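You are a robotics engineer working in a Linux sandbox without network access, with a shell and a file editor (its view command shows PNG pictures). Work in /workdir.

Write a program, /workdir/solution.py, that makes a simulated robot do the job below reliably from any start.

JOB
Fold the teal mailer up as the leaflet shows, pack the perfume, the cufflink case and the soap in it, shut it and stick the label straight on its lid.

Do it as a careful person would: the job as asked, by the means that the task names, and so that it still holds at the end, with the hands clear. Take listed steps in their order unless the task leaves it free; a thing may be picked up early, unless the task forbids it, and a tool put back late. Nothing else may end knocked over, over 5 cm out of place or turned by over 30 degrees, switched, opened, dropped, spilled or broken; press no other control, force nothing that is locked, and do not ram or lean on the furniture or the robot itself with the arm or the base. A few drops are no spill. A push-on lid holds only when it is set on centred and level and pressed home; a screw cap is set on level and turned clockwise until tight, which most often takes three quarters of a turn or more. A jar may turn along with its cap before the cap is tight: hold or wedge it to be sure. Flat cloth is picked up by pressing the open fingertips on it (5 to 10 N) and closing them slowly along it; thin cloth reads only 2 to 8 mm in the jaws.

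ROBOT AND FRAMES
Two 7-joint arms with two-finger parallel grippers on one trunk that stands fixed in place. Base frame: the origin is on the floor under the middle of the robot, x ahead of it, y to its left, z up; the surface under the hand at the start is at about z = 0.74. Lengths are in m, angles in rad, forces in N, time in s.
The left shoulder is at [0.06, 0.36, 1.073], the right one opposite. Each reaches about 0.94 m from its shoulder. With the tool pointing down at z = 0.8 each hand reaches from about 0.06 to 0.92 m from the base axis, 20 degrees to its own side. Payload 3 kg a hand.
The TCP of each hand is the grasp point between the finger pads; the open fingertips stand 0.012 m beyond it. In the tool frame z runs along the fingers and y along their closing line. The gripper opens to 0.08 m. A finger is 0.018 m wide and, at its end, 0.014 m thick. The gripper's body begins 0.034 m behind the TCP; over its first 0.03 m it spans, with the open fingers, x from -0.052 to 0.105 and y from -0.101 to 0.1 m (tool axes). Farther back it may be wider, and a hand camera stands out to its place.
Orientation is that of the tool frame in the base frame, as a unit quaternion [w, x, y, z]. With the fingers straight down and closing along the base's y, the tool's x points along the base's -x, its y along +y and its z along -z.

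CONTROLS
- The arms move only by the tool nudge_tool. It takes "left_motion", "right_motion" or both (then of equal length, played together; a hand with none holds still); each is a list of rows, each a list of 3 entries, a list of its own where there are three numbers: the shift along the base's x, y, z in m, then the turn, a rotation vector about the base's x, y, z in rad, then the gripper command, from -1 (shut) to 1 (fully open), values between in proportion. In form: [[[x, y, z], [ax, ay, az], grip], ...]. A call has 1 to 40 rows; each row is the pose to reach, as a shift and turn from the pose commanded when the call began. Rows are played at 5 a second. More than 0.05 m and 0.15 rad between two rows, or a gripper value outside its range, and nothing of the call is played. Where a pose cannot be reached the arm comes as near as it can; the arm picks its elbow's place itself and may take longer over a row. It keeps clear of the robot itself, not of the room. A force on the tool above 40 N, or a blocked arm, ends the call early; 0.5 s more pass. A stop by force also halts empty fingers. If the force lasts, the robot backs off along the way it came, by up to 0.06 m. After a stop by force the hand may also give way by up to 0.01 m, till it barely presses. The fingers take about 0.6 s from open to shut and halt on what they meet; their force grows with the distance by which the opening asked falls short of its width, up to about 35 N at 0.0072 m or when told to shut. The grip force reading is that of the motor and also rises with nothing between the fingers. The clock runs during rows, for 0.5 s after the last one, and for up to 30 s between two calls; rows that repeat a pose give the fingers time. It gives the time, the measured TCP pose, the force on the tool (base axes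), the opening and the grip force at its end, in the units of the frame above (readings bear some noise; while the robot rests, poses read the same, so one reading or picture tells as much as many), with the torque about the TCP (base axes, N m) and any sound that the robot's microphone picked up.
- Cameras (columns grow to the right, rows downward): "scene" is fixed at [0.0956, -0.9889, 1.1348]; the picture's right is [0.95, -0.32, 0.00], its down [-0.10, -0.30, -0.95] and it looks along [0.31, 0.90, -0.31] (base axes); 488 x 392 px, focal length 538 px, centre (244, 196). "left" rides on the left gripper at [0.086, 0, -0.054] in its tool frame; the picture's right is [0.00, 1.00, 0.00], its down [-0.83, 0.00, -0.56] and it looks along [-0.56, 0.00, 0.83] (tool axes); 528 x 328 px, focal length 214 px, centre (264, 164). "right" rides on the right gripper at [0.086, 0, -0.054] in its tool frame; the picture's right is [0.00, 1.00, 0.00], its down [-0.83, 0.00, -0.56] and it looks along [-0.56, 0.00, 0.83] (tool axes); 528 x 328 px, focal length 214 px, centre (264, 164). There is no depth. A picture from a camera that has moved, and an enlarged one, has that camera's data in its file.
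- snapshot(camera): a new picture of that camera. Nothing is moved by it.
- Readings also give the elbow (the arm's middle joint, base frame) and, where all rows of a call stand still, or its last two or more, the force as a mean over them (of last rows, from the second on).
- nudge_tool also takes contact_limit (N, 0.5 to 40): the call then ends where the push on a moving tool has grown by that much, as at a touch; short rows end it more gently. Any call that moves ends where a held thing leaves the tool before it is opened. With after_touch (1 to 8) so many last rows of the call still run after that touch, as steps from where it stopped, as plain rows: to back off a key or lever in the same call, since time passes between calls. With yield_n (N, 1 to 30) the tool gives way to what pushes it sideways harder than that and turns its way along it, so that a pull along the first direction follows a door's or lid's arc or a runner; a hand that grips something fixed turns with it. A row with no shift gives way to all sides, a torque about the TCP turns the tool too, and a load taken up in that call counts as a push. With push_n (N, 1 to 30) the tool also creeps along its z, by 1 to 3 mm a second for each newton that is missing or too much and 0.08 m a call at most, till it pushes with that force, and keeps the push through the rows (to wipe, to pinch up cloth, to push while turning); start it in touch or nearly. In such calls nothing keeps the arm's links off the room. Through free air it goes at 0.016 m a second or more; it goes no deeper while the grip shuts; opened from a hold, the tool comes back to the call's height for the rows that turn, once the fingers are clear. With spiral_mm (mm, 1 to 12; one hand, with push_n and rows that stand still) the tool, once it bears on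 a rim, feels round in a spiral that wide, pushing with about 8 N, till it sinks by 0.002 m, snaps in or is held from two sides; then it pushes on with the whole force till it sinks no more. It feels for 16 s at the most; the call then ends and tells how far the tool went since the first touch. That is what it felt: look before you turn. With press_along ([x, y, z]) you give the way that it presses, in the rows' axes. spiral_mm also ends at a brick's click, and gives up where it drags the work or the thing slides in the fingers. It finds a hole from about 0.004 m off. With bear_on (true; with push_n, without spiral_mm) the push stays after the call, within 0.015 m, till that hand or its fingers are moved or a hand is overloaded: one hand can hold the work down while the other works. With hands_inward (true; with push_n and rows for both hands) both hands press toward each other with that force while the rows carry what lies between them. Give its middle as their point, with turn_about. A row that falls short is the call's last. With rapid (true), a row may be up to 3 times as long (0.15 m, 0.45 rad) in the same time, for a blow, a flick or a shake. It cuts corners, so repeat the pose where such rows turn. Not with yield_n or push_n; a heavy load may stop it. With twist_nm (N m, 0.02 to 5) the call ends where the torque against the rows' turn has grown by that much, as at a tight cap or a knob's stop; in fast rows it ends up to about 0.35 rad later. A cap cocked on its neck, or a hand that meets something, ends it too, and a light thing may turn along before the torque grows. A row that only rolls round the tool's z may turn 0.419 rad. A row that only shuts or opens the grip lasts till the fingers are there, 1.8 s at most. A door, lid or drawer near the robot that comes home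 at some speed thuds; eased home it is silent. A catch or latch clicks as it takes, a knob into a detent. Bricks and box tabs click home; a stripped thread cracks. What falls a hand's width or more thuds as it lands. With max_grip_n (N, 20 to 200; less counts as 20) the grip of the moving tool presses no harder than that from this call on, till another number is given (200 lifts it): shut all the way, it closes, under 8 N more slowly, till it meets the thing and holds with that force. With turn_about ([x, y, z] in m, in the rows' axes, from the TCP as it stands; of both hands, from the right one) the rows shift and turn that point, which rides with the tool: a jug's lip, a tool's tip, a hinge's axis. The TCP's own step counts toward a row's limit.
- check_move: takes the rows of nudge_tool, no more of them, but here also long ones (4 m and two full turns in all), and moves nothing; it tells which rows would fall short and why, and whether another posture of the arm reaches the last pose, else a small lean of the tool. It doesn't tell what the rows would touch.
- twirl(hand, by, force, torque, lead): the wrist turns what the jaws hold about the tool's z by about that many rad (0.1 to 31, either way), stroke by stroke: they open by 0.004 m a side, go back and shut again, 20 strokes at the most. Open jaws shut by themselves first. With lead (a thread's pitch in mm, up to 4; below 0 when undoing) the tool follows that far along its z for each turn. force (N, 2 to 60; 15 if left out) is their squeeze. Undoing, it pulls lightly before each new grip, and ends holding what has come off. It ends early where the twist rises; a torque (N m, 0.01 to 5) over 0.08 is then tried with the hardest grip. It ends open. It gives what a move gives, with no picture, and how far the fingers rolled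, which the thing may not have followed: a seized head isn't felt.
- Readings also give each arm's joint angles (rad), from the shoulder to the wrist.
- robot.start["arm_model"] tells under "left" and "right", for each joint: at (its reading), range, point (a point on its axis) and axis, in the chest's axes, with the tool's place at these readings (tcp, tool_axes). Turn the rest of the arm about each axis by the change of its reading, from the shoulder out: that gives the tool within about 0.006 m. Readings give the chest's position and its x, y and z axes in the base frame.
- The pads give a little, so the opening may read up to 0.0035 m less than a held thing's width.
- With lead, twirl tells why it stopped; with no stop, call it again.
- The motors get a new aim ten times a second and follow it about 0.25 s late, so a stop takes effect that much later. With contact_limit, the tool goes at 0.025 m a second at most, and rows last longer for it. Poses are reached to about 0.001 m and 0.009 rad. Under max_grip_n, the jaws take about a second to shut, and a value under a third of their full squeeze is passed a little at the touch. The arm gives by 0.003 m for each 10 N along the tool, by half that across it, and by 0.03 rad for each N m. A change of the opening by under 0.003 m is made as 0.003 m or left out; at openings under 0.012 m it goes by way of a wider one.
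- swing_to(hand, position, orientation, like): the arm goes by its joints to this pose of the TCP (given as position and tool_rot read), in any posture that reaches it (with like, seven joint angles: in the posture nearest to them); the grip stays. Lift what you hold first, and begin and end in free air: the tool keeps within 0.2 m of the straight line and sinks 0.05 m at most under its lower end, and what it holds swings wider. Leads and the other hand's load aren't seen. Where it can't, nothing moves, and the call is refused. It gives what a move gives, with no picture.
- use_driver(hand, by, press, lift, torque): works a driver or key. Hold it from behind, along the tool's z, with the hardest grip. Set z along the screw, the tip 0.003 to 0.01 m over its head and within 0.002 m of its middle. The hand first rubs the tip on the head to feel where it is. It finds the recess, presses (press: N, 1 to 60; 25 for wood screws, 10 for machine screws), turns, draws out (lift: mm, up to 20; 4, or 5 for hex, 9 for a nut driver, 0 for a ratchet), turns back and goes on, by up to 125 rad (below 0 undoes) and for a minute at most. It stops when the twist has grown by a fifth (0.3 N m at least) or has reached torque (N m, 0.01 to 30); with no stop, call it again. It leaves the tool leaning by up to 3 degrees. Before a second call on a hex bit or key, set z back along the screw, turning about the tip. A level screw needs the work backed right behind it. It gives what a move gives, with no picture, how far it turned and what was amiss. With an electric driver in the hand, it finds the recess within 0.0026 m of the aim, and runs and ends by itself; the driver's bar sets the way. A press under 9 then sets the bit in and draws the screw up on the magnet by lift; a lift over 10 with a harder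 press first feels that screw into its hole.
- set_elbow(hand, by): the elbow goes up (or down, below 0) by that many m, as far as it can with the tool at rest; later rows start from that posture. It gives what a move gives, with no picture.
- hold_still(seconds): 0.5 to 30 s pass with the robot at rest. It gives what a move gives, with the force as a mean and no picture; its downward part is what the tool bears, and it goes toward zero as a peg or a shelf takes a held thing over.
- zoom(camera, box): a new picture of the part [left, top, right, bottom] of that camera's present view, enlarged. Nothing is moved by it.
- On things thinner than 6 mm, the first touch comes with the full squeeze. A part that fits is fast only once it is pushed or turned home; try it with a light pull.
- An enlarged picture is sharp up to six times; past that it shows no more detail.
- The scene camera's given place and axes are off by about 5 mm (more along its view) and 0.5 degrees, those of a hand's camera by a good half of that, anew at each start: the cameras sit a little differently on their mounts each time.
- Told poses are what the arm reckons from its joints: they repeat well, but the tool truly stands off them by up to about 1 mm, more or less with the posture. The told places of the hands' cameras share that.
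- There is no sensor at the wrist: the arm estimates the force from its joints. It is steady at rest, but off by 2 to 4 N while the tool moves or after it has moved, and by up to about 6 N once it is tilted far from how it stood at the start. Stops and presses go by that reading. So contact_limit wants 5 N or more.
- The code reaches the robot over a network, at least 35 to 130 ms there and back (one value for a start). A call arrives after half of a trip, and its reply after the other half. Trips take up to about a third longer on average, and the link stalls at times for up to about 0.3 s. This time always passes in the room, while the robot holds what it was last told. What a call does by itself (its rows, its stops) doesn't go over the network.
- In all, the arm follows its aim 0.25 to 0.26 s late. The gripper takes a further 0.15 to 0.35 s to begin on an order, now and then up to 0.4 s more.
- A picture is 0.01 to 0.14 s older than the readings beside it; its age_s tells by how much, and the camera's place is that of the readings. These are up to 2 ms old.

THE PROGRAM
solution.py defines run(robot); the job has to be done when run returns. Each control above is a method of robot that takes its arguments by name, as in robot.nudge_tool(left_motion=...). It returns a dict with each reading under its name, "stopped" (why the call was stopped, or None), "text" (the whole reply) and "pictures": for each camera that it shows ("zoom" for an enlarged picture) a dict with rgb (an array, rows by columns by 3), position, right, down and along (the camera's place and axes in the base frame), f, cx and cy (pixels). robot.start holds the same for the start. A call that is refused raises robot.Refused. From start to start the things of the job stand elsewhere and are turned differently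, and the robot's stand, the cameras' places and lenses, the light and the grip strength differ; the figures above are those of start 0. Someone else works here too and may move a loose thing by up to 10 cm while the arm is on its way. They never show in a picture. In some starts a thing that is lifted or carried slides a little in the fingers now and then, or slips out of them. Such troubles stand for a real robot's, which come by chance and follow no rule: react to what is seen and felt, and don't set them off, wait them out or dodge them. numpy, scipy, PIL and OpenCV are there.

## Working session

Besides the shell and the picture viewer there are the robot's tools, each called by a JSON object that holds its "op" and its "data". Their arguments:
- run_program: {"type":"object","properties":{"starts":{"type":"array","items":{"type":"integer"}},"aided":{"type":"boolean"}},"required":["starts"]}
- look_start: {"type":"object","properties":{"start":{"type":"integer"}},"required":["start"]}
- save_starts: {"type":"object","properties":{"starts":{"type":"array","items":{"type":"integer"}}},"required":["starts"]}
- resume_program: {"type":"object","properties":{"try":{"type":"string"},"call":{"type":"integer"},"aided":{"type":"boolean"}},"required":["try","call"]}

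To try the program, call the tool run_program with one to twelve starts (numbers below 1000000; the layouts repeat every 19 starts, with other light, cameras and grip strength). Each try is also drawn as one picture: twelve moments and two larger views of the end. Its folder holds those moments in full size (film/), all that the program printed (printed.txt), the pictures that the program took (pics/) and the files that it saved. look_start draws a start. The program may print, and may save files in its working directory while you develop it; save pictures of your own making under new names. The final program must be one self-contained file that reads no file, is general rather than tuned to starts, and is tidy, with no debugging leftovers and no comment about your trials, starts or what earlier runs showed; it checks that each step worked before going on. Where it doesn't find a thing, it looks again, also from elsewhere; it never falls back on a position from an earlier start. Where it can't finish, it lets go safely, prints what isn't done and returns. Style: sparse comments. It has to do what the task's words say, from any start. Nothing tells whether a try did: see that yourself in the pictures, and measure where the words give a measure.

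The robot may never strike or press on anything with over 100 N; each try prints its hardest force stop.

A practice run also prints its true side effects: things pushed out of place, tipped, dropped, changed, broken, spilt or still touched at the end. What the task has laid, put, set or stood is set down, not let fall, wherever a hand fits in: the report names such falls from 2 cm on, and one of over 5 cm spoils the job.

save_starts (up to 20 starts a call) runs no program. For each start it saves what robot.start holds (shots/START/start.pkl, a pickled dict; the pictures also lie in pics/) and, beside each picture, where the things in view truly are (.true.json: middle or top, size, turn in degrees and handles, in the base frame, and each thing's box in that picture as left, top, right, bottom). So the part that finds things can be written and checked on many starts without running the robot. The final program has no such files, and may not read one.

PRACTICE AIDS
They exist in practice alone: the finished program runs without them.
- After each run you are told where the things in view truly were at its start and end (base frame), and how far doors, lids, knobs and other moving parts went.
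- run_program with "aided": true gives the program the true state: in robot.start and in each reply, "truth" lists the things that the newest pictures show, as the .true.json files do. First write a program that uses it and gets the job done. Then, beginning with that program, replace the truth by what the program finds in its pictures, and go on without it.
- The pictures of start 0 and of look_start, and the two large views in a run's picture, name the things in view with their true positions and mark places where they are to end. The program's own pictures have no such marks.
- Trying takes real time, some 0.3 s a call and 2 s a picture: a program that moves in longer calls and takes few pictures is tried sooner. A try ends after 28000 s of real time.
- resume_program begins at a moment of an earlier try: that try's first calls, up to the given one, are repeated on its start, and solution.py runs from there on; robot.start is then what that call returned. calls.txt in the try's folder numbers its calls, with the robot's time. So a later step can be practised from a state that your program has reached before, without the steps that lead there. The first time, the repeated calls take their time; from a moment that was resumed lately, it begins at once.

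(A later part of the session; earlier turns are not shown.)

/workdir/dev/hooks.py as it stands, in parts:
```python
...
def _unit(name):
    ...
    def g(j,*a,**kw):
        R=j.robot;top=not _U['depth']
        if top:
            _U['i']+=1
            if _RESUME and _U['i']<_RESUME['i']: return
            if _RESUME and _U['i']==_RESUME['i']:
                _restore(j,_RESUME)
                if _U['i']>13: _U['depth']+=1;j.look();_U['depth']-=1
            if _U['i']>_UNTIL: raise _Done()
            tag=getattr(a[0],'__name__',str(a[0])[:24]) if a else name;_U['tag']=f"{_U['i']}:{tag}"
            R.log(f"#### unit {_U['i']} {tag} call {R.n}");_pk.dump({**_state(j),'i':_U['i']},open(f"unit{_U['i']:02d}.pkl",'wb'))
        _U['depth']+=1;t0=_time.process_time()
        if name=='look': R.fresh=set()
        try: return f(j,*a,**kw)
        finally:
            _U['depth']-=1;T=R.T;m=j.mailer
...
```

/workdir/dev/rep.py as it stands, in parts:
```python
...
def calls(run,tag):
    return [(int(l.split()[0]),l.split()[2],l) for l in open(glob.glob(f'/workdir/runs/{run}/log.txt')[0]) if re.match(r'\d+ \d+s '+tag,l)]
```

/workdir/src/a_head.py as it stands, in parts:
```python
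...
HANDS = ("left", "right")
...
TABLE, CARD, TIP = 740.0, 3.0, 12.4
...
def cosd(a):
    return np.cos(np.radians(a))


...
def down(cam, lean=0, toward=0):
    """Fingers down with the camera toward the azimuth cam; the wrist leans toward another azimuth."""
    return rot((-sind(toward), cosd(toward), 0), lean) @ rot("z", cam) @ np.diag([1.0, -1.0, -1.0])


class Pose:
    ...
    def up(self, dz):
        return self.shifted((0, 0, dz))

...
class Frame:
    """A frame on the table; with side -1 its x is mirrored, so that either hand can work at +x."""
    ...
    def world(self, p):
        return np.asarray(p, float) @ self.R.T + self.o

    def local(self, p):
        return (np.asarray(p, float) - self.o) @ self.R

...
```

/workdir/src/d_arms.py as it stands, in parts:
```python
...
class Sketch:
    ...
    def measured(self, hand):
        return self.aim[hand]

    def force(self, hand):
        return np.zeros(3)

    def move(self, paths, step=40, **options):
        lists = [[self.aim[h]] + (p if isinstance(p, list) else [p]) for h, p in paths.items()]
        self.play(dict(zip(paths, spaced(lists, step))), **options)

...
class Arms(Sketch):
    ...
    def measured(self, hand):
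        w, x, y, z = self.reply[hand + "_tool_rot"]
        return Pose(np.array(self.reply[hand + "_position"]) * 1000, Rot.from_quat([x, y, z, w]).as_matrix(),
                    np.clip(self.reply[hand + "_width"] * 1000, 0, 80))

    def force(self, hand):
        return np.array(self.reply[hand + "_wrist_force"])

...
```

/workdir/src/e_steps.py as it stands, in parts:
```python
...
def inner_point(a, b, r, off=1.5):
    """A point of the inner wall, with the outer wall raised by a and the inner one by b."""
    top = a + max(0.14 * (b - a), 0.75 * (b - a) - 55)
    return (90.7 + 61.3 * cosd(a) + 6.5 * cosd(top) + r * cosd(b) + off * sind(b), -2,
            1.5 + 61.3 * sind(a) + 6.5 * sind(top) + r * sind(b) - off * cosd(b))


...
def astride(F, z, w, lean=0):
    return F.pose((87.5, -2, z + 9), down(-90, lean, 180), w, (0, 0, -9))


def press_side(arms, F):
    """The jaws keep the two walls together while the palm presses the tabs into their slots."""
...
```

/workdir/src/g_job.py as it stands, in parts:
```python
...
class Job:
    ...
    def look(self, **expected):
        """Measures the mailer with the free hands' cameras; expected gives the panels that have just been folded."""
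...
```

```bash
cd /workdir && sed -n '/unit 7/,$p' runs/096_start148/log.txt | cut -c1-220
```

```text
#### unit 7 fold_back call 92
93 180s fold_back+7   
94 183s fold_back+10 rF=-5,-3,23  
95 192s fold_back+11 lF=5,8,7 rF=-4,-5,23  mailer=426,-10,741,-91,0 RBE=-18 BW=144 LBE=-18 
96 194s fold_back+11 lF=5,8,6 rF=-4,-4,23  
97 197s fold_back+12 rF=-3,-5,23  RBE=-6 LBE=-6 
98 199s fold_back+13   
99 204s mailer_views+2   
102 207s mailer_views+4   
104 209s mailer_views+5   
105 212s mailer_views+4   
107 214s mailer_views+5   
  >look 426,-10,-91 share=0.90 ov=0.89 cpu=1.1 err=0.3,-0.4,0.0 BW:81/144
#### unit 8 fold_ears call 107
108 217s pinch_wall+3   BW=82 
109 219s swing_to   
110 222s pinch_wall+5   BW=80 FW=90 
111 224s pinch_wall+6 rF=-4,2,11  mailer=510,-6,742,-90,0 BW=74 
112 226s mailer_views+2 rF=-4,0,12  
114 228s mailer_views+4 rF=-4,2,11  
116 230s mailer_views+5 rF=-4,1,9  
  >look 511,-6,-90 share=0.92 ov=0.93 cpu=0.3 err=0.6,0.4,0.1
117 232s fold_ears+6 rF=-3,1,11  
118 234s fold_ears+8 rF=-3,1,10  
119 237s fold_ears+9 rF=-2,-0,9  BW=88 LBE=73 
120 239s fold_ears+10 rF=-0,1,7  LBE=36 
121 240s fold_ears+6 rF=-1,1,8  BW=82 
122 242s fold_ears+8 rF=-3,1,11  
123 245s fold_ears+9 rF=-3,2,10  LFE=73 
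124 247s fold_ears+10 rF=-2,2,10  LFE=36 
125 252s fold_ears+12 rF=-3,1,10  
126 258s fold_ears+14 rF=-2,-3,8  BW=73 LFE=90 LBE=90 
127 259s fold_ears+15 rF=-2,-3,8  LFE=74 LBE=71 
128 264s mailer_views+2 rF=-3,-1,9  
130 267s mailer_views+4 rF=-3,-2,9  
132 269s mailer_views+5 rF=-2,-1,11  
  >look 511,-7,-90 share=0.91 ov=0.93 cpu=0.3 err=0.1,-0.6,0.1
#### unit 9 curl_side call 132
133 272s curl_side+8 rF=-1,-1,11  
134 274s feel_edge+2 rF=-1,-1,10  
135 276s feel_edge+4 lF=1,7,1 rF=-1,-4,10  
136 280s curl_side+10 rF=-1,-2,8  LIW=38 LWT=4 
137 289s curl_side+11 rF=0,-2,9  LIW=26 LOW=60 LFE=87 LBE=77 
138 292s curl_side+11 rF=1,-1,8  LOW=44 LBE=71 
139 294s mailer_views+2 rF=1,-0,8  BW=71 LFE=86 
141 297s mailer_views+4 rF=0,-3,10  
143 299s mailer_views+5 rF=1,0,10  
  >look 511,-6,-90 share=0.93 ov=0.90 cpu=0.4 err=-0.1,-0.4,0.1
#### unit 10 left call 143
144 302s lock_side+13 rF=-0,-0,12  
145 305s swing_to rF=2,2,8  
146 306s lock_side+15 rF=1,3,9  LIW=36 LWT=6 LOW=50 
147 310s lock_side+16 rF=1,1,8  LIW=45 LOW=89 LFE=90 LBE=89 
148 312s lock_side+17 rF=-1,0,8  LIW=97 LWT=18 LOW=90 LBE=92 
149 314s free_wall+3   mailer=510,-8,741,-90,0 LIW=102 LWT=16 FW=88 
150 318s lock_side+23   LIW=107 LWT=12 LOW=88 LBE=89 
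151 321s lock_side+24   mailer=509,-10,741,-90,0 LIW=109 BW=90 LOW=87 LLW=3 
152 323s lock_side+25 lF=-1,-5,8  mailer=509,-13,742,-90,0 LIW=127 LWT=44 LOW=90 FW=86 
153 325s press_side+6 lF=-4,3,12  LIW=123 LWT=54 
154 327s press_side+10 lF=-2,5,15  LIW=117 LWT=62 
155 329s press_side+10 lF=-2,2,16  LIW=100 LWT=80 !! heard: click, click
156 330s press_side+11   
157 333s press_side+14   mailer=508,-12,741,-92,0 FW=88 
158 336s lock_side+28   
159 338s mailer_views+2   
162 341s mailer_views+4   
164 344s mailer_views+5   
165 346s mailer_views+4   
167 348s mailer_views+5   
  >look 508,-13,-92 share=0.83 ov=0.86 cpu=0.9 err=0.2,-0.8,0.1 LFE:82/90 LBE:84/90
```

```bash
cd /workdir && cat > solution.py <<'E'
def run(robot):
    print(robot.start.get('text','')[:900])
    T={}
    for cam in ('left','right','scene'):
        o=robot.snapshot(camera=cam)
        T.update({t['name']:t for t in o.get('truth',[])})
    for n,t in T.items():
        if 'mailer' in n: print(n[12:], t.get('now'), t.get('centre') if 'now' not in t else '', t.get('yaw') if 'now' not in t else '')
E
```

```text
(no output)
```

{"op": "resume_program", "data": {"try": "095_start148", "call": 152, "aided": true}}

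```text
start 148: the program ran to its end; ended at 324 s after 3 calls; force stops 0; side effects: gift mailer left side is still touched; gift mailer left inner is still touched; gift mailer flap is still touched; picture: runs/097_start148/film.png
truly, at the start (base frame, m): teal mailer middle [0.372, -0.081, 0.741], turned -110.0 degrees; perfume middle [0.607, 0.147, 0.751], turned -85.0 degrees; teal mailer inside top [0.376, -0.082, 0.743], turned -110.0 degrees; cufflink case middle [0.476, 0.359, 0.75], turned -166.0 degrees; soap middle [0.422, 0.212, 0.749], turned 13.0 degrees; label middle [0.619, -0.403, 0.815], turned -89.0 degrees; teal mailer right lid wing middle [0.505, -0.238, 0.741], turned to 0.0 degrees (shut 90.0, open 0.0); teal mailer tuck flap middle [0.618, -0.17, 0.741], turned to -0.0 degrees (shut 90.0, open 0.0); teal mailer lid middle [0.539, -0.141, 0.741], turned to -0.0 degrees (shut 90.0, open 0.0); label feeder middle [0.66, -0.402, 0.777], turned -89.0 degrees; teal mailer right back ear middle [0.416, -0.218, 0.741], turned to 0.0 degrees (shut 90.0, open 0.0); teal mailer left inner wall middle [0.436, 0.097, 0.741], turned to 0.0 degrees (shut 90.0, open 0.0); teal mailer back wall middle [0.456, -0.111, 0.741], turned to -0.0 degrees (shut 90.0, open 0.0); teal mailer left wall top middle [0.425, 0.065, 0.741], turned to 0.0 degrees (shut 90.0, open 0.0); teal mailer left outer wall middle [0.413, 0.033, 0.741], turned to -0.0 degrees (shut 90.0, open 0.0); teal mailer left lid wing middle [0.574, -0.046, 0.741], turned to 0.0 degrees (shut 90.0, open 0.0)
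truly, at the end (base frame, m): teal mailer middle [0.51, -0.011, 0.743], turned -90.0 degrees; perfume middle [0.688, 0.37, 0.751], turned 0.0 degrees; teal mailer inside top [0.514, -0.011, 0.744], turned -90.0 degrees; cufflink case middle [0.476, 0.359, 0.75], turned -166.0 degrees; soap middle [0.589, 0.35, 0.749], turned -90.0 degrees; label middle [0.619, -0.403, 0.815], turned -89.0 degrees; teal mailer left inner wall middle [0.51, 0.07, 0.779], turned to 123.6 degrees (shut 90.0, open 0.0); teal mailer left outer wall middle [0.51, 0.08, 0.774], turned to 90.4 degrees (shut 90.0, open 0.0); teal mailer left wall top middle [0.51, 0.076, 0.807], turned to 48.9 degrees (shut 90.0, open 0.0); teal mailer left front ear middle [0.476, 0.077, 0.774], turned to 90.0 degrees (shut 90.0, open 0.0); teal mailer tuck flap middle [0.558, -0.013, 0.946], turned to 0.5 degrees (shut 90.0, open 0.0); teal mailer left lid wing middle [0.564, 0.09, 0.863], turned to 0.4 degrees (shut 90.0, open 0.0); teal mailer back wall middle [0.568, -0.011, 0.774], turned to 90.8 degrees (shut 90.0, open 0.0); teal mailer front wall middle [0.449, -0.011, 0.772], turned to 86.5 degrees (shut 90.0, open 0.0); teal mailer right lid wing middle [0.563, -0.114, 0.862], turned to 0.0 degrees (shut 90.0, open 0.0); teal mailer lid middle [0.564, -0.012, 0.862], turned to 2.5 degrees (shut 90.0, open 0.0)
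truly, parts that move: teal mailer right lid wing turns from 90 (shut) to 0 (open) degrees: 0 at the start, 0 to 0 on the way, 0 at the end; teal mailer tuck flap turns from 90 (shut) to 0 (open) degrees: -0 at the start, -0 to 0.5 on the way, 0.5 at the end; teal mailer lid turns from 90 (shut) to 0 (open) degrees: -0 at the start, -1 to 2.5 on the way, 2.5 at the end; teal mailer right back ear turns from 90 (shut) to 0 (open) degrees: 0 at the start, -18.6 to 0 on the way, -5.6 at the end; teal mailer left inner wall turns from 90 (shut) to 0 (open) degrees: 0 at the start, 0 to 123.6 on the way, 123.6 at the end; teal mailer back wall turns from 90 (shut) to 0 (open) degrees: -0 at the start, -0 to 144.5 on the way, 90.8 at the end; teal mailer left wall top turns from 90 (shut) to 0 (open) degrees: 0 at the start, 0 to 49 on the way, 48.9 at the end; teal mailer left outer wall turns from 90 (shut) to 0 (open) degrees: -0 at the start, -0 to 90.4 on the way, 90.4 at the end
time_s: 323.9
left_position: [0.5091, 0.0739, 0.7762]
left_tool_rot: [0.001, 0.002, 1.0, -0.001]
left_wrist_force: [-0.5, -0.1, 0.7]
left_ft_torque: [0.01, 0.09, -0.01]
left_width: 0.0136
left_grasp_force: 1.6
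left_joint angles: [0.585, 0.506, -0.016, 2.257, 0.023, 0.377, 0.546]
left_elbow: [0.2491, 0.2371, 1.3089]
right_position: [0.5779, -0.0703, 0.9551]
right_tool_rot: [0.219, -0.672, 0.673, 0.217]
right_wrist_force: [-0.3, 0.4, 2.1]
right_ft_torque: [-0.14, 0.04, -0.16]
right_width: 0.0
right_grasp_force: 24.8
right_joint angles: [0.115, 0.234, 0.312, 2.173, 0.874, 0.668, -1.845]
right_elbow: [0.2061, -0.3182, 1.362]
left joints allow a turn about the tool's z of: [4.887, -2.269]
chest position: [0.0002, -0.0001, 1.0729]
chest axes: [[1.0, 0.0, -0.0001], [0.0, 1.0, 0.0], [0.0001, 0.0, 1.0]]
stopped in row 8 (left hand): the held thing left the tool; the commanded pose is now the meas
 None [0.51, -0.011, 0.743] -90.0
inside None None -90.0
left inner wall 123.6  
left outer wall 90.4  
left wall top 48.9  
left front ear 90.0  
left back ear 90.0  
tuck flap 0.5  
left lid wing 0.4  
back wall 90.8  
front wall 86.5  
right lid wing 0.0  
lid 2.5
```

```bash
cd /workdir && cat > solution.py <<'E'
def run(robot):
    print('\n'.join(l for l in robot.start.get('text','').split('\n') if not l.startswith(('chest','right_j','left_j','left_el','right_el','right_t','left j'))))
    T={}
    for cam in ('left','right','scene'):
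        o=robot.snapshot(camera=cam)
        T.update({t['name']:t for t in o.get('truth',[])})
    robot.zoom(camera='left',box=[150,100,400,328])
    for n,t in T.items():
        if 'mailer' in n: print(n[12:], t.get('now'), t.get('centre') if 'now' not in t else '', t.get('yaw') if 'now' not in t else '')
E
```

```text
(no output)
```

{"op": "resume_program", "data": {"try": "095_start148", "call": 156, "aided": true}}

```text
start 148: the program ran to its end; ended at 331 s after 4 calls; force stops 0; side effects: gift mailer left side is still touched; gift mailer left inner is still touched; gift mailer flap is still touched; gift mailer left roll is still touched; picture: runs/098_start148/film.png
truly, at the start (base frame, m): teal mailer middle [0.372, -0.081, 0.741], turned -110.0 degrees; perfume middle [0.607, 0.147, 0.751], turned -85.0 degrees; teal mailer inside top [0.376, -0.082, 0.743], turned -110.0 degrees; cufflink case middle [0.476, 0.359, 0.75], turned -166.0 degrees; soap middle [0.422, 0.212, 0.749], turned 13.0 degrees; label middle [0.619, -0.403, 0.815], turned -89.0 degrees; teal mailer right lid wing middle [0.505, -0.238, 0.741], turned to 0.0 degrees (shut 90.0, open 0.0); teal mailer tuck flap middle [0.618, -0.17, 0.741], turned to -0.0 degrees (shut 90.0, open 0.0); teal mailer lid middle [0.539, -0.141, 0.741], turned to -0.0 degrees (shut 90.0, open 0.0); label feeder middle [0.66, -0.402, 0.777], turned -89.0 degrees; teal mailer right back ear middle [0.416, -0.218, 0.741], turned to 0.0 degrees (shut 90.0, open 0.0); teal mailer left inner wall middle [0.436, 0.097, 0.741], turned to 0.0 degrees (shut 90.0, open 0.0); teal mailer back wall middle [0.456, -0.111, 0.741], turned to -0.0 degrees (shut 90.0, open 0.0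); teal mailer left wall top middle [0.425, 0.065, 0.741], turned to 0.0 degrees (shut 90.0, open 0.0); teal mailer left outer wall middle [0.413, 0.033, 0.741], turned to -0.0 degrees (shut 90.0, open 0.0); teal mailer left lid wing middle [0.574, -0.046, 0.741], turned to 0.0 degrees (shut 90.0, open 0.0)
truly, at the end (base frame, m): teal mailer middle [0.511, -0.014, 0.742], turned -90.0 degrees; perfume middle [0.688, 0.37, 0.751], turned 0.0 degrees; teal mailer inside top [0.515, -0.014, 0.743], turned -90.0 degrees; cufflink case middle [0.476, 0.359, 0.75], turned -166.0 degrees; soap middle [0.589, 0.35, 0.749], turned -90.0 degrees; label middle [0.619, -0.403, 0.815], turned -89.0 degrees; teal mailer left outer wall middle [0.511, 0.076, 0.773], turned to 90.4 degrees (shut 90.0, open 0.0); teal mailer left inner wall middle [0.511, 0.07, 0.776], turned to 119.1 degrees (shut 90.0, open 0.0); teal mailer left wall top middle [0.511, 0.073, 0.805], turned to 60.5 degrees (shut 90.0, open 0.0); teal mailer left front ear middle [0.476, 0.073, 0.773], turned to 90.0 degrees (shut 90.0, open 0.0); teal mailer tuck flap middle [0.558, -0.015, 0.944], turned to 0.6 degrees (shut 90.0, open 0.0); teal mailer left lid wing middle [0.564, 0.088, 0.861], turned to 0.1 degrees (shut 90.0, open 0.0); teal mailer back wall middle [0.569, -0.014, 0.772], turned to 90.9 degrees (shut 90.0, open 0.0); teal mailer front wall middle [0.45, -0.014, 0.772], turned to 86.6 degrees (shut 90.0, open 0.0); teal mailer right lid wing middle [0.564, -0.117, 0.861], turned to 0.0 degrees (shut 90.0, open 0.0); teal mailer lid middle [0.565, -0.015, 0.86], turned to 3.5 degrees (shut 90.0, open 0.0)
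truly, parts that move: teal mailer right lid wing turns from 90 (shut) to 0 (open) degrees: 0 at the start, 0 to 0 on the way, 0 at the end; teal mailer tuck flap turns from 90 (shut) to 0 (open) degrees: -0 at the start, -0 to 0.6 on the way, 0.6 at the end; teal mailer lid turns from 90 (shut) to 0 (open) degrees: -0 at the start, -0 to 3.5 on the way, 3.5 at the end; teal mailer right back ear turns from 90 (shut) to 0 (open) degrees: 0 at the start, 0 to 0 on the way, 0 at the end; teal mailer left inner wall turns from 90 (shut) to 0 (open) degrees: 0 at the start, 0 to 123.6 on the way, 119.1 at the end; teal mailer back wall turns from 90 (shut) to 0 (open) degrees: -0 at the start, -0 to 90.9 on the way, 90.9 at the end; teal mailer left wall top turns from 90 (shut) to 0 (open) degrees: 0 at the start, 0 to 60.6 on the way, 60.5 at the end; teal mailer left outer wall turns from 90 (shut) to 0 (open) degrees: -0 at the start, -0 to 90.5 on the way, 90.4 at the end
time_s: 330.2
left_position: [0.5101, 0.0727, 0.7735]
left_tool_rot: [0.005, 0.002, 1.0, 0.02]
left_wrist_force: [-1.0, 0.6, 0.6]
left_ft_torque: [-0.51, 0.3, -0.19]
left_width: 0.0092
left_grasp_force: 25.6
right_position: [0.5779, -0.0704, 0.9551]
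right_wrist_force: [1.0, 0.3, 1.4]
right_ft_torque: [-0.14, 0.23, -0.06]
right_width: 0.0
right_grasp_force: 24.8
stopped in row 1 (left hand): the held thing left the tool; the commanded pose is now the measured one
 None [0.511, -0.014, 0.742] -90.0
inside None None -90.0
left outer wall 90.4  
left inner wall 119.1  
left wall top 60.5  
left back ear 90.0  
left front ear 90.0  
tuck flap 0.6  
left lid wing 0.1  
back wall 90.9  
front wall 86.6  
right lid wing 0.0  
lid 3.5
```

{"op": "resume_program", "data": {"try": "095_start148", "call": 157, "aided": true}}

```text
start 148: the program ran to its end; ended at 332 s after 4 calls; force stops 1, the hardest at 40 N; side effects: gift mailer left side is still touched; gift mailer left inner is still touched; gift mailer flap is still touched; gift mailer left roll is still touched; picture: runs/099_start148/film.png
truly, at the start (base frame, m): teal mailer middle [0.372, -0.081, 0.741], turned -110.0 degrees; perfume middle [0.607, 0.147, 0.751], turned -85.0 degrees; teal mailer inside top [0.376, -0.082, 0.743], turned -110.0 degrees; cufflink case middle [0.476, 0.359, 0.75], turned -166.0 degrees; soap middle [0.422, 0.212, 0.749], turned 13.0 degrees; label middle [0.619, -0.403, 0.815], turned -89.0 degrees; teal mailer right lid wing middle [0.505, -0.238, 0.741], turned to 0.0 degrees (shut 90.0, open 0.0); teal mailer tuck flap middle [0.618, -0.17, 0.741], turned to -0.0 degrees (shut 90.0, open 0.0); teal mailer lid middle [0.539, -0.141, 0.741], turned to -0.0 degrees (shut 90.0, open 0.0); label feeder middle [0.66, -0.402, 0.777], turned -89.0 degrees; teal mailer right back ear middle [0.416, -0.218, 0.741], turned to 0.0 degrees (shut 90.0, open 0.0); teal mailer left inner wall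 middle [0.436, 0.097, 0.741], turned to 0.0 degrees (shut 90.0, open 0.0); teal mailer back wall middle [0.456, -0.111, 0.741], turned to -0.0 degrees (shut 90.0, open 0.0); teal mailer left wall top middle [0.425, 0.065, 0.741], turned to 0.0 degrees (shut 90.0, open 0.0); teal mailer left outer wall middle [0.413, 0.033, 0.741], turned to -0.0 degrees (shut 90.0, open 0.0); teal mailer left lid wing middle [0.574, -0.046, 0.741], turned to 0.0 degrees (shut 90.0, open 0.0)
truly, at the end (base frame, m): teal mailer middle [0.511, -0.014, 0.742], turned -90.0 degrees; perfume middle [0.688, 0.37, 0.751], turned 0.0 degrees; teal mailer inside top [0.515, -0.014, 0.743], turned -90.0 degrees; cufflink case middle [0.476, 0.359, 0.75], turned -166.0 degrees; soap middle [0.589, 0.35, 0.749], turned -90.0 degrees; label middle [0.619, -0.403, 0.815], turned -89.0 degrees; teal mailer left outer wall middle [0.511, 0.076, 0.772], turned to 90.4 degrees (shut 90.0, open 0.0); teal mailer left inner wall middle [0.511, 0.07, 0.776], turned to 119.4 degrees (shut 90.0, open 0.0); teal mailer left wall top middle [0.511, 0.073, 0.805], turned to 60.2 degrees (shut 90.0, open 0.0); teal mailer left front ear middle [0.477, 0.073, 0.772], turned to 90.0 degrees (shut 90.0, open 0.0); teal mailer tuck flap middle [0.558, -0.014, 0.944], turned to 0.6 degrees (shut 90.0, open 0.0); teal mailer left lid wing middle [0.565, 0.088, 0.861], turned to 0.0 degrees (shut 90.0, open 0.0); teal mailer back wall middle [0.57, -0.014, 0.772], turned to 90.9 degrees (shut 90.0, open 0.0); teal mailer front wall middle [0.45, -0.014, 0.772], turned to 86.6 degrees (shut 90.0, open 0.0); teal mailer right lid wing middle [0.564, -0.116, 0.861], turned to 0.0 degrees (shut 90.0, open 0.0); teal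 mailer lid middle [0.565, -0.014, 0.86], turned to 3.4 degrees (shut 90.0, open 0.0)
truly, parts that move: teal mailer right lid wing turns from 90 (shut) to 0 (open) degrees: 0 at the start, 0 to 0 on the way, 0 at the end; teal mailer tuck flap turns from 90 (shut) to 0 (open) degrees: -0 at the start, -0 to 0.6 on the way, 0.6 at the end; teal mailer lid turns from 90 (shut) to 0 (open) degrees: -0 at the start, -0 to 3.4 on the way, 3.4 at the end; teal mailer right back ear turns from 90 (shut) to 0 (open) degrees: 0 at the start, 0 to 0 on the way, 0 at the end; teal mailer left inner wall turns from 90 (shut) to 0 (open) degrees: 0 at the start, 0 to 123.6 on the way, 119.4 at the end; teal mailer back wall turns from 90 (shut) to 0 (open) degrees: -0 at the start, -0 to 90.9 on the way, 90.9 at the end; teal mailer left wall top turns from 90 (shut) to 0 (open) degrees: 0 at the start, 0 to 60.6 on the way, 60.2 at the end; teal mailer left outer wall turns from 90 (shut) to 0 (open) degrees: -0 at the start, -0 to 90.5 on the way, 90.4 at the end
time_s: 331.1
left_position: [0.5103, 0.0733, 0.7733]
left_tool_rot: [0.005, 0.002, 1.0, 0.017]
left_wrist_force: [0.0, 1.3, 0.1]
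left_ft_torque: [-0.34, -0.07, -0.08]
left_width: 0.009
left_grasp_force: 25.4
right_position: [0.578, -0.0704, 0.9552]
right_wrist_force: [-0.2, 0.0, 1.9]
right_ft_torque: [-0.24, 0.07, -0.12]
right_width: 0.0
right_grasp_force: 24.8
stops so far: 1, the hardest at 40 N
stopped in row 2 (left hand): the force on the tool passed its limit at 40 N (the readings are from after the stop); the commanded pose is now the measured one
 None [0.511, -0.014, 0.742] -90.0
inside None None -90.0
left outer wall 90.4  
left inner wall 119.4  
left wall top 60.2  
left back ear 90.0  
left front ear 90.0  
tuck flap 0.6  
left lid wing 0.0  
back wall 90.9  
front wall 86.6  
right lid wing 0.0  
lid 3.4
```

```bash
cd /workdir
python3 - <<'E'
s=open('build').read()
s=s.replace("""    if os.environ.get('FAULT'):""","""    if os.environ.get('FRESH'): r=f"{{**{r},'n':{os.environ['FRESH']},'fresh':1,'pinching':None}}"
    if os.environ.get('FAULT'):""")
open('build','w').write(s)
h=open('dev/hooks.py').read()
h=h.replace("""                if _U['i']>13: _U""","""                if _RESUME.get('fresh'):
                    j.arms.aim={h:j.arms.measured(h) for h in HANDS};_U['depth']+=1;j.look(**{'left outer':90,'left top':79,'left inner':101,'back':89});_U['depth']-=1
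                elif _U['i']>13: _U""")
open('dev/hooks.py','w').write(h)
E
FRESH=168 ./build 10 096_start148 10
```

```text
runs/096_start148 call 143
```

{"op": "resume_program", "data": {"try": "095_start148", "call": 168, "aided": true}}

```text
start 148: the program ran to its end; ended at 428 s after 42 calls; force stops 1, the hardest at 40 N; side effects: none; picture: runs/100_start148/film.png
truly, at the start (base frame, m): teal mailer middle [0.372, -0.081, 0.741], turned -110.0 degrees; perfume middle [0.607, 0.147, 0.751], turned -85.0 degrees; teal mailer inside top [0.376, -0.082, 0.743], turned -110.0 degrees; cufflink case middle [0.476, 0.359, 0.75], turned -166.0 degrees; soap middle [0.422, 0.212, 0.749], turned 13.0 degrees; label middle [0.619, -0.403, 0.815], turned -89.0 degrees; teal mailer right lid wing middle [0.505, -0.238, 0.741], turned to 0.0 degrees (shut 90.0, open 0.0); teal mailer tuck flap middle [0.618, -0.17, 0.741], turned to -0.0 degrees (shut 90.0, open 0.0); teal mailer lid middle [0.539, -0.141, 0.741], turned to -0.0 degrees (shut 90.0, open 0.0); label feeder middle [0.66, -0.402, 0.777], turned -89.0 degrees; teal mailer right back ear middle [0.416, -0.218, 0.741], turned to 0.0 degrees (shut 90.0, open 0.0); teal mailer left inner wall middle [0.436, 0.097, 0.741], turned to 0.0 degrees (shut 90.0, open 0.0); teal mailer back wall middle [0.456, -0.111, 0.741], turned to -0.0 degrees (shut 90.0, open 0.0); teal mailer left wall top middle [0.425, 0.065, 0.741], turned to 0.0 degrees (shut 90.0, open 0.0); teal mailer left outer wall middle [0.413, 0.033, 0.741], turned to -0.0 degrees (shut 90.0, open 0.0); teal mailer left lid wing middle [0.574, -0.046, 0.741], turned to 0.0 degrees (shut 90.0, open 0.0)
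truly, at the end (base frame, m): teal mailer middle [0.509, -0.012, 0.741], turned -92.0 degrees; perfume middle [0.688, 0.37, 0.751], turned 0.0 degrees; teal mailer inside top [0.513, -0.012, 0.743], turned -92.0 degrees; cufflink case middle [0.476, 0.359, 0.75], turned -166.0 degrees; soap middle [0.589, 0.35, 0.749], turned -90.0 degrees; label middle [0.619, -0.403, 0.815], turned -89.0 degrees; teal mailer right lid wing middle [0.561, -0.116, 0.861], turned to 0.0 degrees (shut 90.0, open 0.0); teal mailer left lid wing middle [0.568, 0.088, 0.861], turned to -0.2 degrees (shut 90.0, open 0.0); teal mailer left wall top middle [0.512, 0.075, 0.803], turned to 79.0 degrees (shut 90.0, open 0.0); teal mailer tuck flap middle [0.561, -0.014, 0.944], turned to 1.5 degrees (shut 90.0, open 0.0); teal mailer right front ear middle [0.44, -0.123, 0.77], turned to -11.4 degrees (shut 90.0, open 0.0); teal mailer left front ear middle [0.478, 0.076, 0.772], turned to 89.5 degrees (shut 90.0, open 0.0); teal mailer left outer wall middle [0.512, 0.079, 0.772], turned to 89.6 degrees (shut 90.0, open 0.0); teal mailer left inner wall middle [0.511, 0.072, 0.774], turned to 100.2 degrees (shut 90.0, open 0.0); teal mailer lid middle [0.564, -0.014, 0.86], turned to 1.2 degrees (shut 90.0, open 0.0); teal mailer right back ear middle [0.566, -0.127, 0.771], turned to -5.6 degrees (shut 90.0, open 0.0)
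truly, parts that move: teal mailer right lid wing turns from 90 (shut) to 0 (open) degrees: 0 at the start, 0 to 0 on the way, 0 at the end; teal mailer tuck flap turns from 90 (shut) to 0 (open) degrees: -0 at the start, -0 to 1.5 on the way, 1.5 at the end; teal mailer lid turns from 90 (shut) to 0 (open) degrees: -0 at the start, -0 to 3.3 on the way, 1.2 at the end; teal mailer right back ear turns from 90 (shut) to 0 (open) degrees: 0 at the start, -5.6 to 0 on the way, -5.6 at the end; teal mailer left inner wall turns from 90 (shut) to 0 (open) degrees: 0 at the start, 0 to 122.6 on the way, 100.2 at the end; teal mailer back wall turns from 90 (shut) to 0 (open) degrees: -0 at the start, -0 to 91.1 on the way, 91.1 at the end; teal mailer left wall top turns from 90 (shut) to 0 (open) degrees: 0 at the start, 0 to 79 on the way, 79 at the end; teal mailer left outer wall turns from 90 (shut) to 0 (open) degrees: -0 at the start, -0 to 90.4 on the way, 89.6 at the end
10:left t=428
```

```bash
cd /workdir && cat runs/100_start148/log.txt | cut -c1-230
```

```text
169 353s mailer_views+2   
172 356s mailer_views+4   
174 358s mailer_views+5   
175 361s mailer_views+4   FW=85 
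176 shot  LBE=80
177 363s mailer_views+5   
  >look 505,-21,-97 share=0.72 ov=0.82 cpu=2.1 err=1.9,-0.8,-0.6 LWT:79/32 LIW:-19/70
#### unit 10 left call 177
178 367s pinch_wall+3   BW=82 
179 370s pinch_wall+5   mailer=505,-22,742,-97,0 LFE=86 FW=90 BW=80 
180 371s pinch_wall+6 rF=-3,0,8  mailer=511,-6,742,-90,0 BW=78 
181 372s mailer_views+2 rF=-3,-0,9  
183 375s mailer_views+4 rF=-3,0,8  
185 377s mailer_views+5 rF=-3,1,7  
  >look 511,-6,-90 share=0.87 ov=0.92 cpu=0.3 err=0.2,0.1,-0.2 LWT:79/32 LIW:19/70
186 380s lock_side+13 rF=-2,-1,9  
187 383s swing_to rF=-1,0,8  
188 384s lock_side+15 rF=-1,1,7  LBE=77 
189 388s lock_side+16 rF=0,-1,8  LFE=89 LOW=88 LBE=89 BW=74 
190 390s lock_side+17 rF=-2,-0,7  LIW=83 LOW=90 LBE=93 
191 393s free_wall+3   mailer=511,-10,741,-90,0 LIW=86 LOW=87 FW=88 LBE=89 
192 398s lock_side+23   
193 400s lock_side+24   mailer=510,-12,742,-90,0 LID=2 LOW=84 BW=91 
194 402s lock_side+25   LIW=123 LOW=90 
195 405s press_side+6 lF=-2,2,14  LIW=121 
196 406s press_side+10 lF=-2,1,16  mailer=510,-14,741,-90,0 LIW=115 
197 407s press_side+10 lF=-1,0,15  LIW=101 
198 408s press_side+10 lF=-1,2,19  !! heard: click, click
199 409s press_side+11   mailer=508,-14,742,-90,0 
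200 412s press_side+14   mailer=509,-12,741,-92,0 
201 416s lock_side+28   
202 418s mailer_views+2   
203 shot  LWT=79
205 421s mailer_views+4   
207 423s mailer_views+5   
208 426s mailer_views+4   
210 428s mailer_views+5   
  >look 510,-13,-92 share=0.84 ov=0.86 cpu=0.8 err=0.7,-1.1,0.0 LFE:77/90 LBE:84/90
```

```bash
cd /workdir && cat > dev/probe.py <<'E'
def run(robot):
    print('\n'.join(l for l in robot.start.get('text','').split('\n') if not l.startswith(('chest','right_j','left_j','left_el','right_el','right_t','left j'))))
    T={}
    for cam in ('left','right','scene'):
        o=robot.snapshot(camera=cam)
        T.update({t['name']:t for t in o.get('truth',[])})
    for n,t in T.items():
        if 'mailer' in n: print(n[12:], t.get('now'), t.get('centre') if 'now' not in t else '', t.get('yaw') if 'now' not in t else '',end='; ')
E
cp dev/probe.py solution.py
```

```text
(no output)
```

{"op": "resume_program", "data": {"try": "095_start148", "call": 185, "aided": true}}

```text
start 148: the program ran to its end; ended at 388 s after 3 calls; force stops 1, the hardest at 49 N; side effects: gift mailer left side is still touched; gift mailer left inner is still touched; gift mailer flap is still touched; picture: runs/101_start148/film.png
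truly, at the start (base frame, m): teal mailer middle [0.372, -0.081, 0.741], turned -110.0 degrees; perfume middle [0.607, 0.147, 0.751], turned -85.0 degrees; teal mailer inside top [0.376, -0.082, 0.743], turned -110.0 degrees; cufflink case middle [0.476, 0.359, 0.75], turned -166.0 degrees; soap middle [0.422, 0.212, 0.749], turned 13.0 degrees; label middle [0.619, -0.403, 0.815], turned -89.0 degrees; teal mailer right lid wing middle [0.505, -0.238, 0.741], turned to 0.0 degrees (shut 90.0, open 0.0); teal mailer tuck flap middle [0.618, -0.17, 0.741], turned to -0.0 degrees (shut 90.0, open 0.0); teal mailer lid middle [0.539, -0.141, 0.741], turned to -0.0 degrees (shut 90.0, open 0.0); label feeder middle [0.66, -0.402, 0.777], turned -89.0 degrees; teal mailer right back ear middle [0.416, -0.218, 0.741], turned to 0.0 degrees (shut 90.0, open 0.0); teal mailer left inner wall middle [0.436, 0.097, 0.741], turned to 0.0 degrees (shut 90.0, open 0.0); teal mailer back wall middle [0.456, -0.111, 0.741], turned to -0.0 degrees (shut 90.0, open 0.0); teal mailer left wall top middle [0.425, 0.065, 0.741], turned to 0.0 degrees (shut 90.0, open 0.0); teal mailer left outer wall middle [0.413, 0.033, 0.741], turned to -0.0 degrees (shut 90.0, open 0.0); teal mailer left lid wing middle [0.574, -0.046, 0.741], turned to 0.0 degrees (shut 90.0, open 0.0)
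truly, at the end (base frame, m): teal mailer middle [0.509, -0.015, 0.742], turned -91.0 degrees; perfume middle [0.688, 0.37, 0.751], turned 0.0 degrees; teal mailer inside top [0.513, -0.016, 0.743], turned -91.0 degrees; cufflink case middle [0.476, 0.359, 0.75], turned -166.0 degrees; soap middle [0.589, 0.35, 0.749], turned -90.0 degrees; label middle [0.619, -0.403, 0.815], turned -89.0 degrees; teal mailer left wall top middle [0.51, 0.078, 0.806], turned to 35.0 degrees (shut 90.0, open 0.0); teal mailer left inner wall middle [0.51, 0.055, 0.787], turned to 105.2 degrees (shut 90.0, open 0.0); teal mailer left outer wall middle [0.51, 0.077, 0.773], turned to 85.8 degrees (shut 90.0, open 0.0); teal mailer left back ear middle [0.543, 0.071, 0.771], turned to 89.3 degrees (shut 90.0, open 0.0); teal mailer left front ear middle [0.476, 0.073, 0.773], turned to 89.0 degrees (shut 90.0, open 0.0); teal mailer tuck flap middle [0.559, -0.017, 0.944], turned to 6.1 degrees (shut 90.0, open 0.0); teal mailer left lid wing middle [0.566, 0.085, 0.862], turned to 2.8 degrees (shut 90.0, open 0.0); teal mailer back wall middle [0.567, -0.017, 0.773], turned to 91.1 degrees (shut 90.0, open 0.0); teal mailer front wall middle [0.448, -0.014, 0.772], turned to 86.4 degrees (shut 90.0, open 0.0); teal mailer right lid wing middle [0.562, -0.119, 0.861], turned to 0.0 degrees (shut 90.0, open 0.0)
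truly, parts that move: teal mailer right lid wing turns from 90 (shut) to 0 (open) degrees: 0 at the start, 0 to 0 on the way, 0 at the end; teal mailer tuck flap turns from 90 (shut) to 0 (open) degrees: -0 at the start, -0 to 6.1 on the way, 6.1 at the end; teal mailer lid turns from 90 (shut) to 0 (open) degrees: -0 at the start, -0 to 1.4 on the way, 0.5 at the end; teal mailer right back ear turns from 90 (shut) to 0 (open) degrees: 0 at the start, -5.6 to 0 on the way, -5.6 at the end; teal mailer left inner wall turns from 90 (shut) to 0 (open) degrees: 0 at the start, 0 to 105.8 on the way, 105.2 at the end; teal mailer back wall turns from 90 (shut) to 0 (open) degrees: -0 at the start, -0 to 91.2 on the way, 91.1 at the end; teal mailer left wall top turns from 90 (shut) to 0 (open) degrees: 0 at the start, 0 to 38.1 on the way, 35 at the end; teal mailer left outer wall turns from 90 (shut) to 0 (open) degrees: -0 at the start, -0 to 90.4 on the way, 85.8 at the end
time_s: 388.0
left_position: [0.5103, 0.0668, 0.7987]
left_tool_rot: [0.004, 0.004, 1.0, -0.017]
left_wrist_force: [0.3, 1.6, 2.1]
left_ft_torque: [-0.85, 0.25, -0.29]
left_width: 0.0266
left_grasp_force: 27.3
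right_position: [0.5773, -0.0709, 0.9558]
right_wrist_force: [1.0, -1.4, 3.5]
right_ft_torque: [-0.13, 0.13, -0.07]
right_width: 0.0
right_grasp_force: 24.7
stops so far: 2, the hardest at 49 N
stopped in row 7 (left hand): the force on the tool passed its limit at 49 N (the readings are from after the stop); the commanded pose is now the measured one
 None [0.509, -0.015, 0.742] -91.0; inside None None -91.0; left wall top 34.4  ; left inner wall 105.8  ; left outer wall 85.9  ; left back ear 89.3  ; left front ear 89.0  ; tuck flap 6.0  ; left lid wing 2.7  ; back wall 91.1  ; front wall 86.4  ; right lid wing 0.0  ;
```

```bash
cd /workdir && cat /tmp/seq.py; cat > /tmp/lk.py <<'E'
import glob,sys
for d in sorted(glob.glob('runs/082_*')+glob.glob('runs/085_*')+glob.glob('runs/095_*')):
    L=[l.split() for l in open(d+'/calls.txt')]
    L=[l for l in L if l and l[0].isdigit()]
    t=[float(l[1]) for l in L];k=[l[3] for l in L];dt=[0]+[b-a for a,b in zip(t,t[1:])]
    out=[]
    for i in range(2,len(L)-14):
        if k[i]==k[i+1]==k[i+2]=='nudge_tool' and 1.05<dt[i]<1.5 and 3.3<dt[i+1]<3.75 and 1.8<dt[i+2]<3.3 and 1.8<dt[i+3]<3.3 and k[i+3]=='nudge_tool' and k[i+4]=='nudge_tool':
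            j=i
            while k[j]!='snapshot': j+=1
            if j-i>=8 and j-i<40: out.append(f"{L[i][0]}:"+','.join(f'{x:.1f}' for x in dt[i+2:j]))
    print(d[5:],len(out));
    if len(out)!=2: print('    '+'\n    '.join(out))
E
python3 /tmp/lk.py
```

```text
import sys
def seq(s):
    L=[l.split() for l in open(f'/workdir/runs/{s}/calls.txt')];out=[];t0=0;line=''
    for n,t,_,k in L:
        t=float(t)
        if k=='snapshot':
            line+=' P'
        else:
            if line.endswith('P') and len(line)>60: out.append(line);line=''
            if not line: line=f'[{n} {t0:.0f}s]'
            line+=f" {'S' if k=='swing_to' else ''}{t-t0:.1f}"
        t0=t
    return out+[line]
for s in sys.argv[1:]: print('==',s);print('\n'.join(seq(s)))
082_start100 2
082_start101 4
    157:2.5,2.7,4.7,3.1,2.0,3.5,3.2,2.6
    185:2.6,2.0,4.0,2.5,2.0,3.5,3.2,2.6
    213:2.0,2.0,3.9,2.6,3.5,1.2,2.8,0.8,1.1,1.2,1.7,1.1,1.2,0.8,3.0,3.7,2.0
    279:2.1,2.9,2.7,2.7,1.1,1.2,1.2,0.7,2.8,3.3
082_start102 2
082_start103 2
082_start104 2
082_start105 2
082_start106 2
082_start107 2
082_start108 2
082_start109 2
082_start110 2
082_start111 2
085_start136 2
085_start137 2
085_start138 2
085_start139 2
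085_start140 2
085_start141 1
    194:2.9,2.1,4.0,2.6,2.2,2.2,1.2,1.2,1.3,1.2,0.8,2.8,3.8,2.0
085_start142 2
085_start143 2
085_start144 2
085_start145 2
085_start146 2
085_start147 2
095_start148 5
    146:2.5,2.0,4.2,2.6,3.1,1.7,2.3,1.2,1.1,0.9,3.8,3.2,2.7
    179:2.0,2.0,4.0,2.6,1.9,3.6,3.5,2.6
    207:2.0,2.7,4.0,2.6,2.0,4.0,3.2,3.4
    235:2.7,2.0,4.2,2.6,2.0,3.8,3.7,2.6
    263:2.9,2.8,4.7,2.6,2.0,4.1,3.2,2.6
095_start149 1
    312:2.5,2.9,2.2,2.1,1.2,1.2,1.2,1.2,1.2,1.5,2.8,3.4
095_start150 1
    188:2.0,2.0,4.2,2.6,2.7,0.8,2.5,0.8,1.5,0.8,1.2,2.1,0.8,2.8,4.6,2.0,2.2
095_start151 2
095_start152 2
095_start153 2
095_start154 2
095_start155 2
095_start156 2
095_start157 2
095_start158 2
095_start159 2
```

```bash
cd /workdir && cat > dev/x_roll.py <<'E'

def run(robot):
    arms=Arms(robot);T={}
    def show(tag):
        o=arms.reply;T.update({t['name'][12:]:t for t in o.get('truth',[])})
        m=T['']
        print(tag,'box',np.round(F.local(np.array(m['centre'])*1000),1),m['yaw'],m.get('tilt'),*[f"{k}={T[n]['now']:.0f}" for k,n in (('OW','left outer wall'),('WT','left wall top'),('IW','left inner wall'),('BW','back wall'),('FW','front wall'),('FE','left front ear'),('BE','left back ear')) if n in T],
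              'F',np.round(arms.force('left')),'w %.1f g %.0f'%(o['left_width']*1000,o['left_grasp_force']),(o.get('stopped') or '')[:40])
    def pose(F,b,r,lean,push,dz=0):
        w,pushed=(92.6-inner_point(90,b,r)[0])/cosd(lean),Frame(F.world((-push,0,0)),F.yaw,F.side)
        return pushed.pose(inner_point(90,b,r),down(-90,lean),w,(0,w/2,0)).up(dz)
    q=arms.measured('left');F=Frame(np.array((0,0,TABLE)),-90,-1);q0=pose(F,210,25,14,1)
    yaw=-90+np.degrees(Rot.from_matrix(q.R@q0.R.T).as_rotvec()[2]);F=Frame(np.array((0,0,TABLE)),yaw,-1);q0=pose(F,210,25,14,1)
    F=Frame(F.o+(q.p-q0.p)*(1,1,0),yaw,-1);arms.aim['left']=pose(F,210,25,14,1)
    print(F.o,yaw,(q.p-q0.p)[2])
    for cam in ('right','scene','left'): T.update({t['name'][12:]:t for t in robot.snapshot(camera=cam)['truth']})
    show('start')
    try:
        for part in PLAN:
            arms.move({'left':[pose(F,*p) for p in part]},6);show(part[-1])
        pushed=Frame(F.world((-PLAN[-1][-1][3],0,0)),F.yaw,F.side)
        arms.move({'left':astride(pushed,22,13)},6);show('astride')
        press_side(arms,pushed);show(f'clicks {arms.clicks}')
    except Stopped: show('STOP')
E
cat > xb <<'E'
#!/bin/bash
cd /workdir; cat src/*.py dev/$1.py > solution.py; echo "$2" >> solution.py; python3 -m py_compile solution.py
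E
chmod +x xb; sed -n 1,122p src/a_head.py; ./xb x_roll "PLAN=[[(210,25,14,5)],[(210,25,14,9)],[(219,27,10,11)],[(228,30,5,13)],[(243,35,0,15)],[(255,40,0,16),(262,42,0,16)]]"
```

```text
import re
from contextlib import suppress

import cv2
import numpy as np
from scipy import ndimage
from scipy.optimize import least_squares
from scipy.spatial.transform import Rotation as Rot

# Lengths are in mm and angles in degrees.
HANDS = ("left", "right")
SIDE = {"left": -1, "right": 1}
TABLE, CARD, TIP = 740.0, 3.0, 12.4
ELBOW_OUT = 0.45
CELL = 4.0
GRID_X, GRID_Y = np.arange(40, 1040, CELL), np.arange(-760, 740, CELL)


class Trouble(Exception):
    """A step cannot be finished."""


class Stopped(Trouble):
    """A move ended early."""


class Cramped(Stopped):
    """An arm could not follow a move."""


def sind(a):
    return np.sin(np.radians(a))


def cosd(a):
    return np.cos(np.radians(a))


def wrap(a, period=360):
    return (a + period / 2) % period - period / 2


def unit(v):
    return v / (np.linalg.norm(v, axis=-1, keepdims=True) + 1e-12)


def rot(axis, deg):
    a = np.array({"x": (1, 0, 0), "y": (0, 1, 0), "z": (0, 0, 1)}[axis] if isinstance(axis, str) else axis, float)
    return Rot.from_rotvec(unit(a) * np.radians(deg)).as_matrix()


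def down(cam, lean=0, toward=0):
    """Fingers down with the camera toward the azimuth cam; the wrist leans toward another azimuth."""
    return rot((-sind(toward), cosd(toward), 0), lean) @ rot("z", cam) @ np.diag([1.0, -1.0, -1.0])


class Pose:
    """TCP, tool axes and jaw opening."""

    def __init__(self, p, R, w=0.0):
        self.p, self.R, self.w = np.array(p, float), R, w

    def shifted(self, d):
        return Pose(self.p + d, self.R, self.w)

    def up(self, dz):
        return self.shifted((0, 0, dz))

    def jaws(self, w):
        return Pose(self.p, self.R, w)

    def toward(self, o, t):
        v = Rot.from_matrix(o.R @ self.R.T).as_rotvec()
        return Pose(self.p + (o.p - self.p) * t, Rot.from_rotvec(v * t).as_matrix() @ self.R, self.w + (o.w - self.w) * t)

    def gap(self, o):
        return np.array([np.linalg.norm(o.p - self.p), Rot.from_matrix(o.R @ self.R.T).magnitude()])


class Frame:
    """A frame on the table; with side -1 its x is mirrored, so that either hand can work at +x."""

    def __init__(self, o, yaw, side=1):
        self.o, self.yaw, self.side = np.array(o, float), yaw, side
        self.R = rot("z", yaw) @ np.diag([side, 1.0, 1.0])

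    def facing(self, side):
        return Frame(self.o, self.yaw, side)

    def world(self, p):
        return np.asarray(p, float) @ self.R.T + self.o

    def local(self, p):
        return (np.asarray(p, float) - self.o) @ self.R

    def pose(self, p, R, w=0.0, at=(0, 0, 0)):
        """The pose that puts the tool point `at` (from the fingertips' middle) on the local point p."""
        p = np.asarray(p, float) - R @ (np.array(at, float) + (0, 0, TIP))
        return Pose(self.world(p), self.R @ R @ np.diag([1.0, self.side, 1.0]), w)


def place(state, side=1):
    return Frame((state[0], state[1], TABLE), state[2], side)


def hand_hulls(q):
    """Corner points of the convex parts of a hand and its wrist."""
    def box(xs, ys, zs):
        return [(x, y, z) for x in xs for y in ys for z in zs]

    def drum(r, zs):
        return [(r * cosd(a), r * sind(a), z) for a in range(0, 360, 45) for z in zs]

    h = q.w / 2
    parts = [box((-17, 17), (-92, 92), (-46.5,)) + box((-20, 20), (-101, 101), (-56,)) + box((-29, 29), (-96, 96), (-118, -150)),
             box((-52, -30), (-16, 16), (-58, -98)),
             [(x, y, z) for y in (-13, 13) for x, z in ((90, -61), (109, -83), (88, -97), (73, -75), (28, -110), (26, -99))],
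             drum(48, (-125, -210)) + drum(58, (-260, -300))]
    for s in (-1, 1):
        parts += [box((-8.8, 8.8), (s * h, s * (h + 13.5)), (0, -18)),
                  box((-8.8, 8.8), (s * (h + 7), s * (h + 15)), (-18,)) + box((-10.5, 10.5), (s * (h + 10), s * (h + 24.5)), (-35, -47))]
    return [(np.array(P) + (0, 0, TIP)) @ q.R.T + q.p for P in parts]
```

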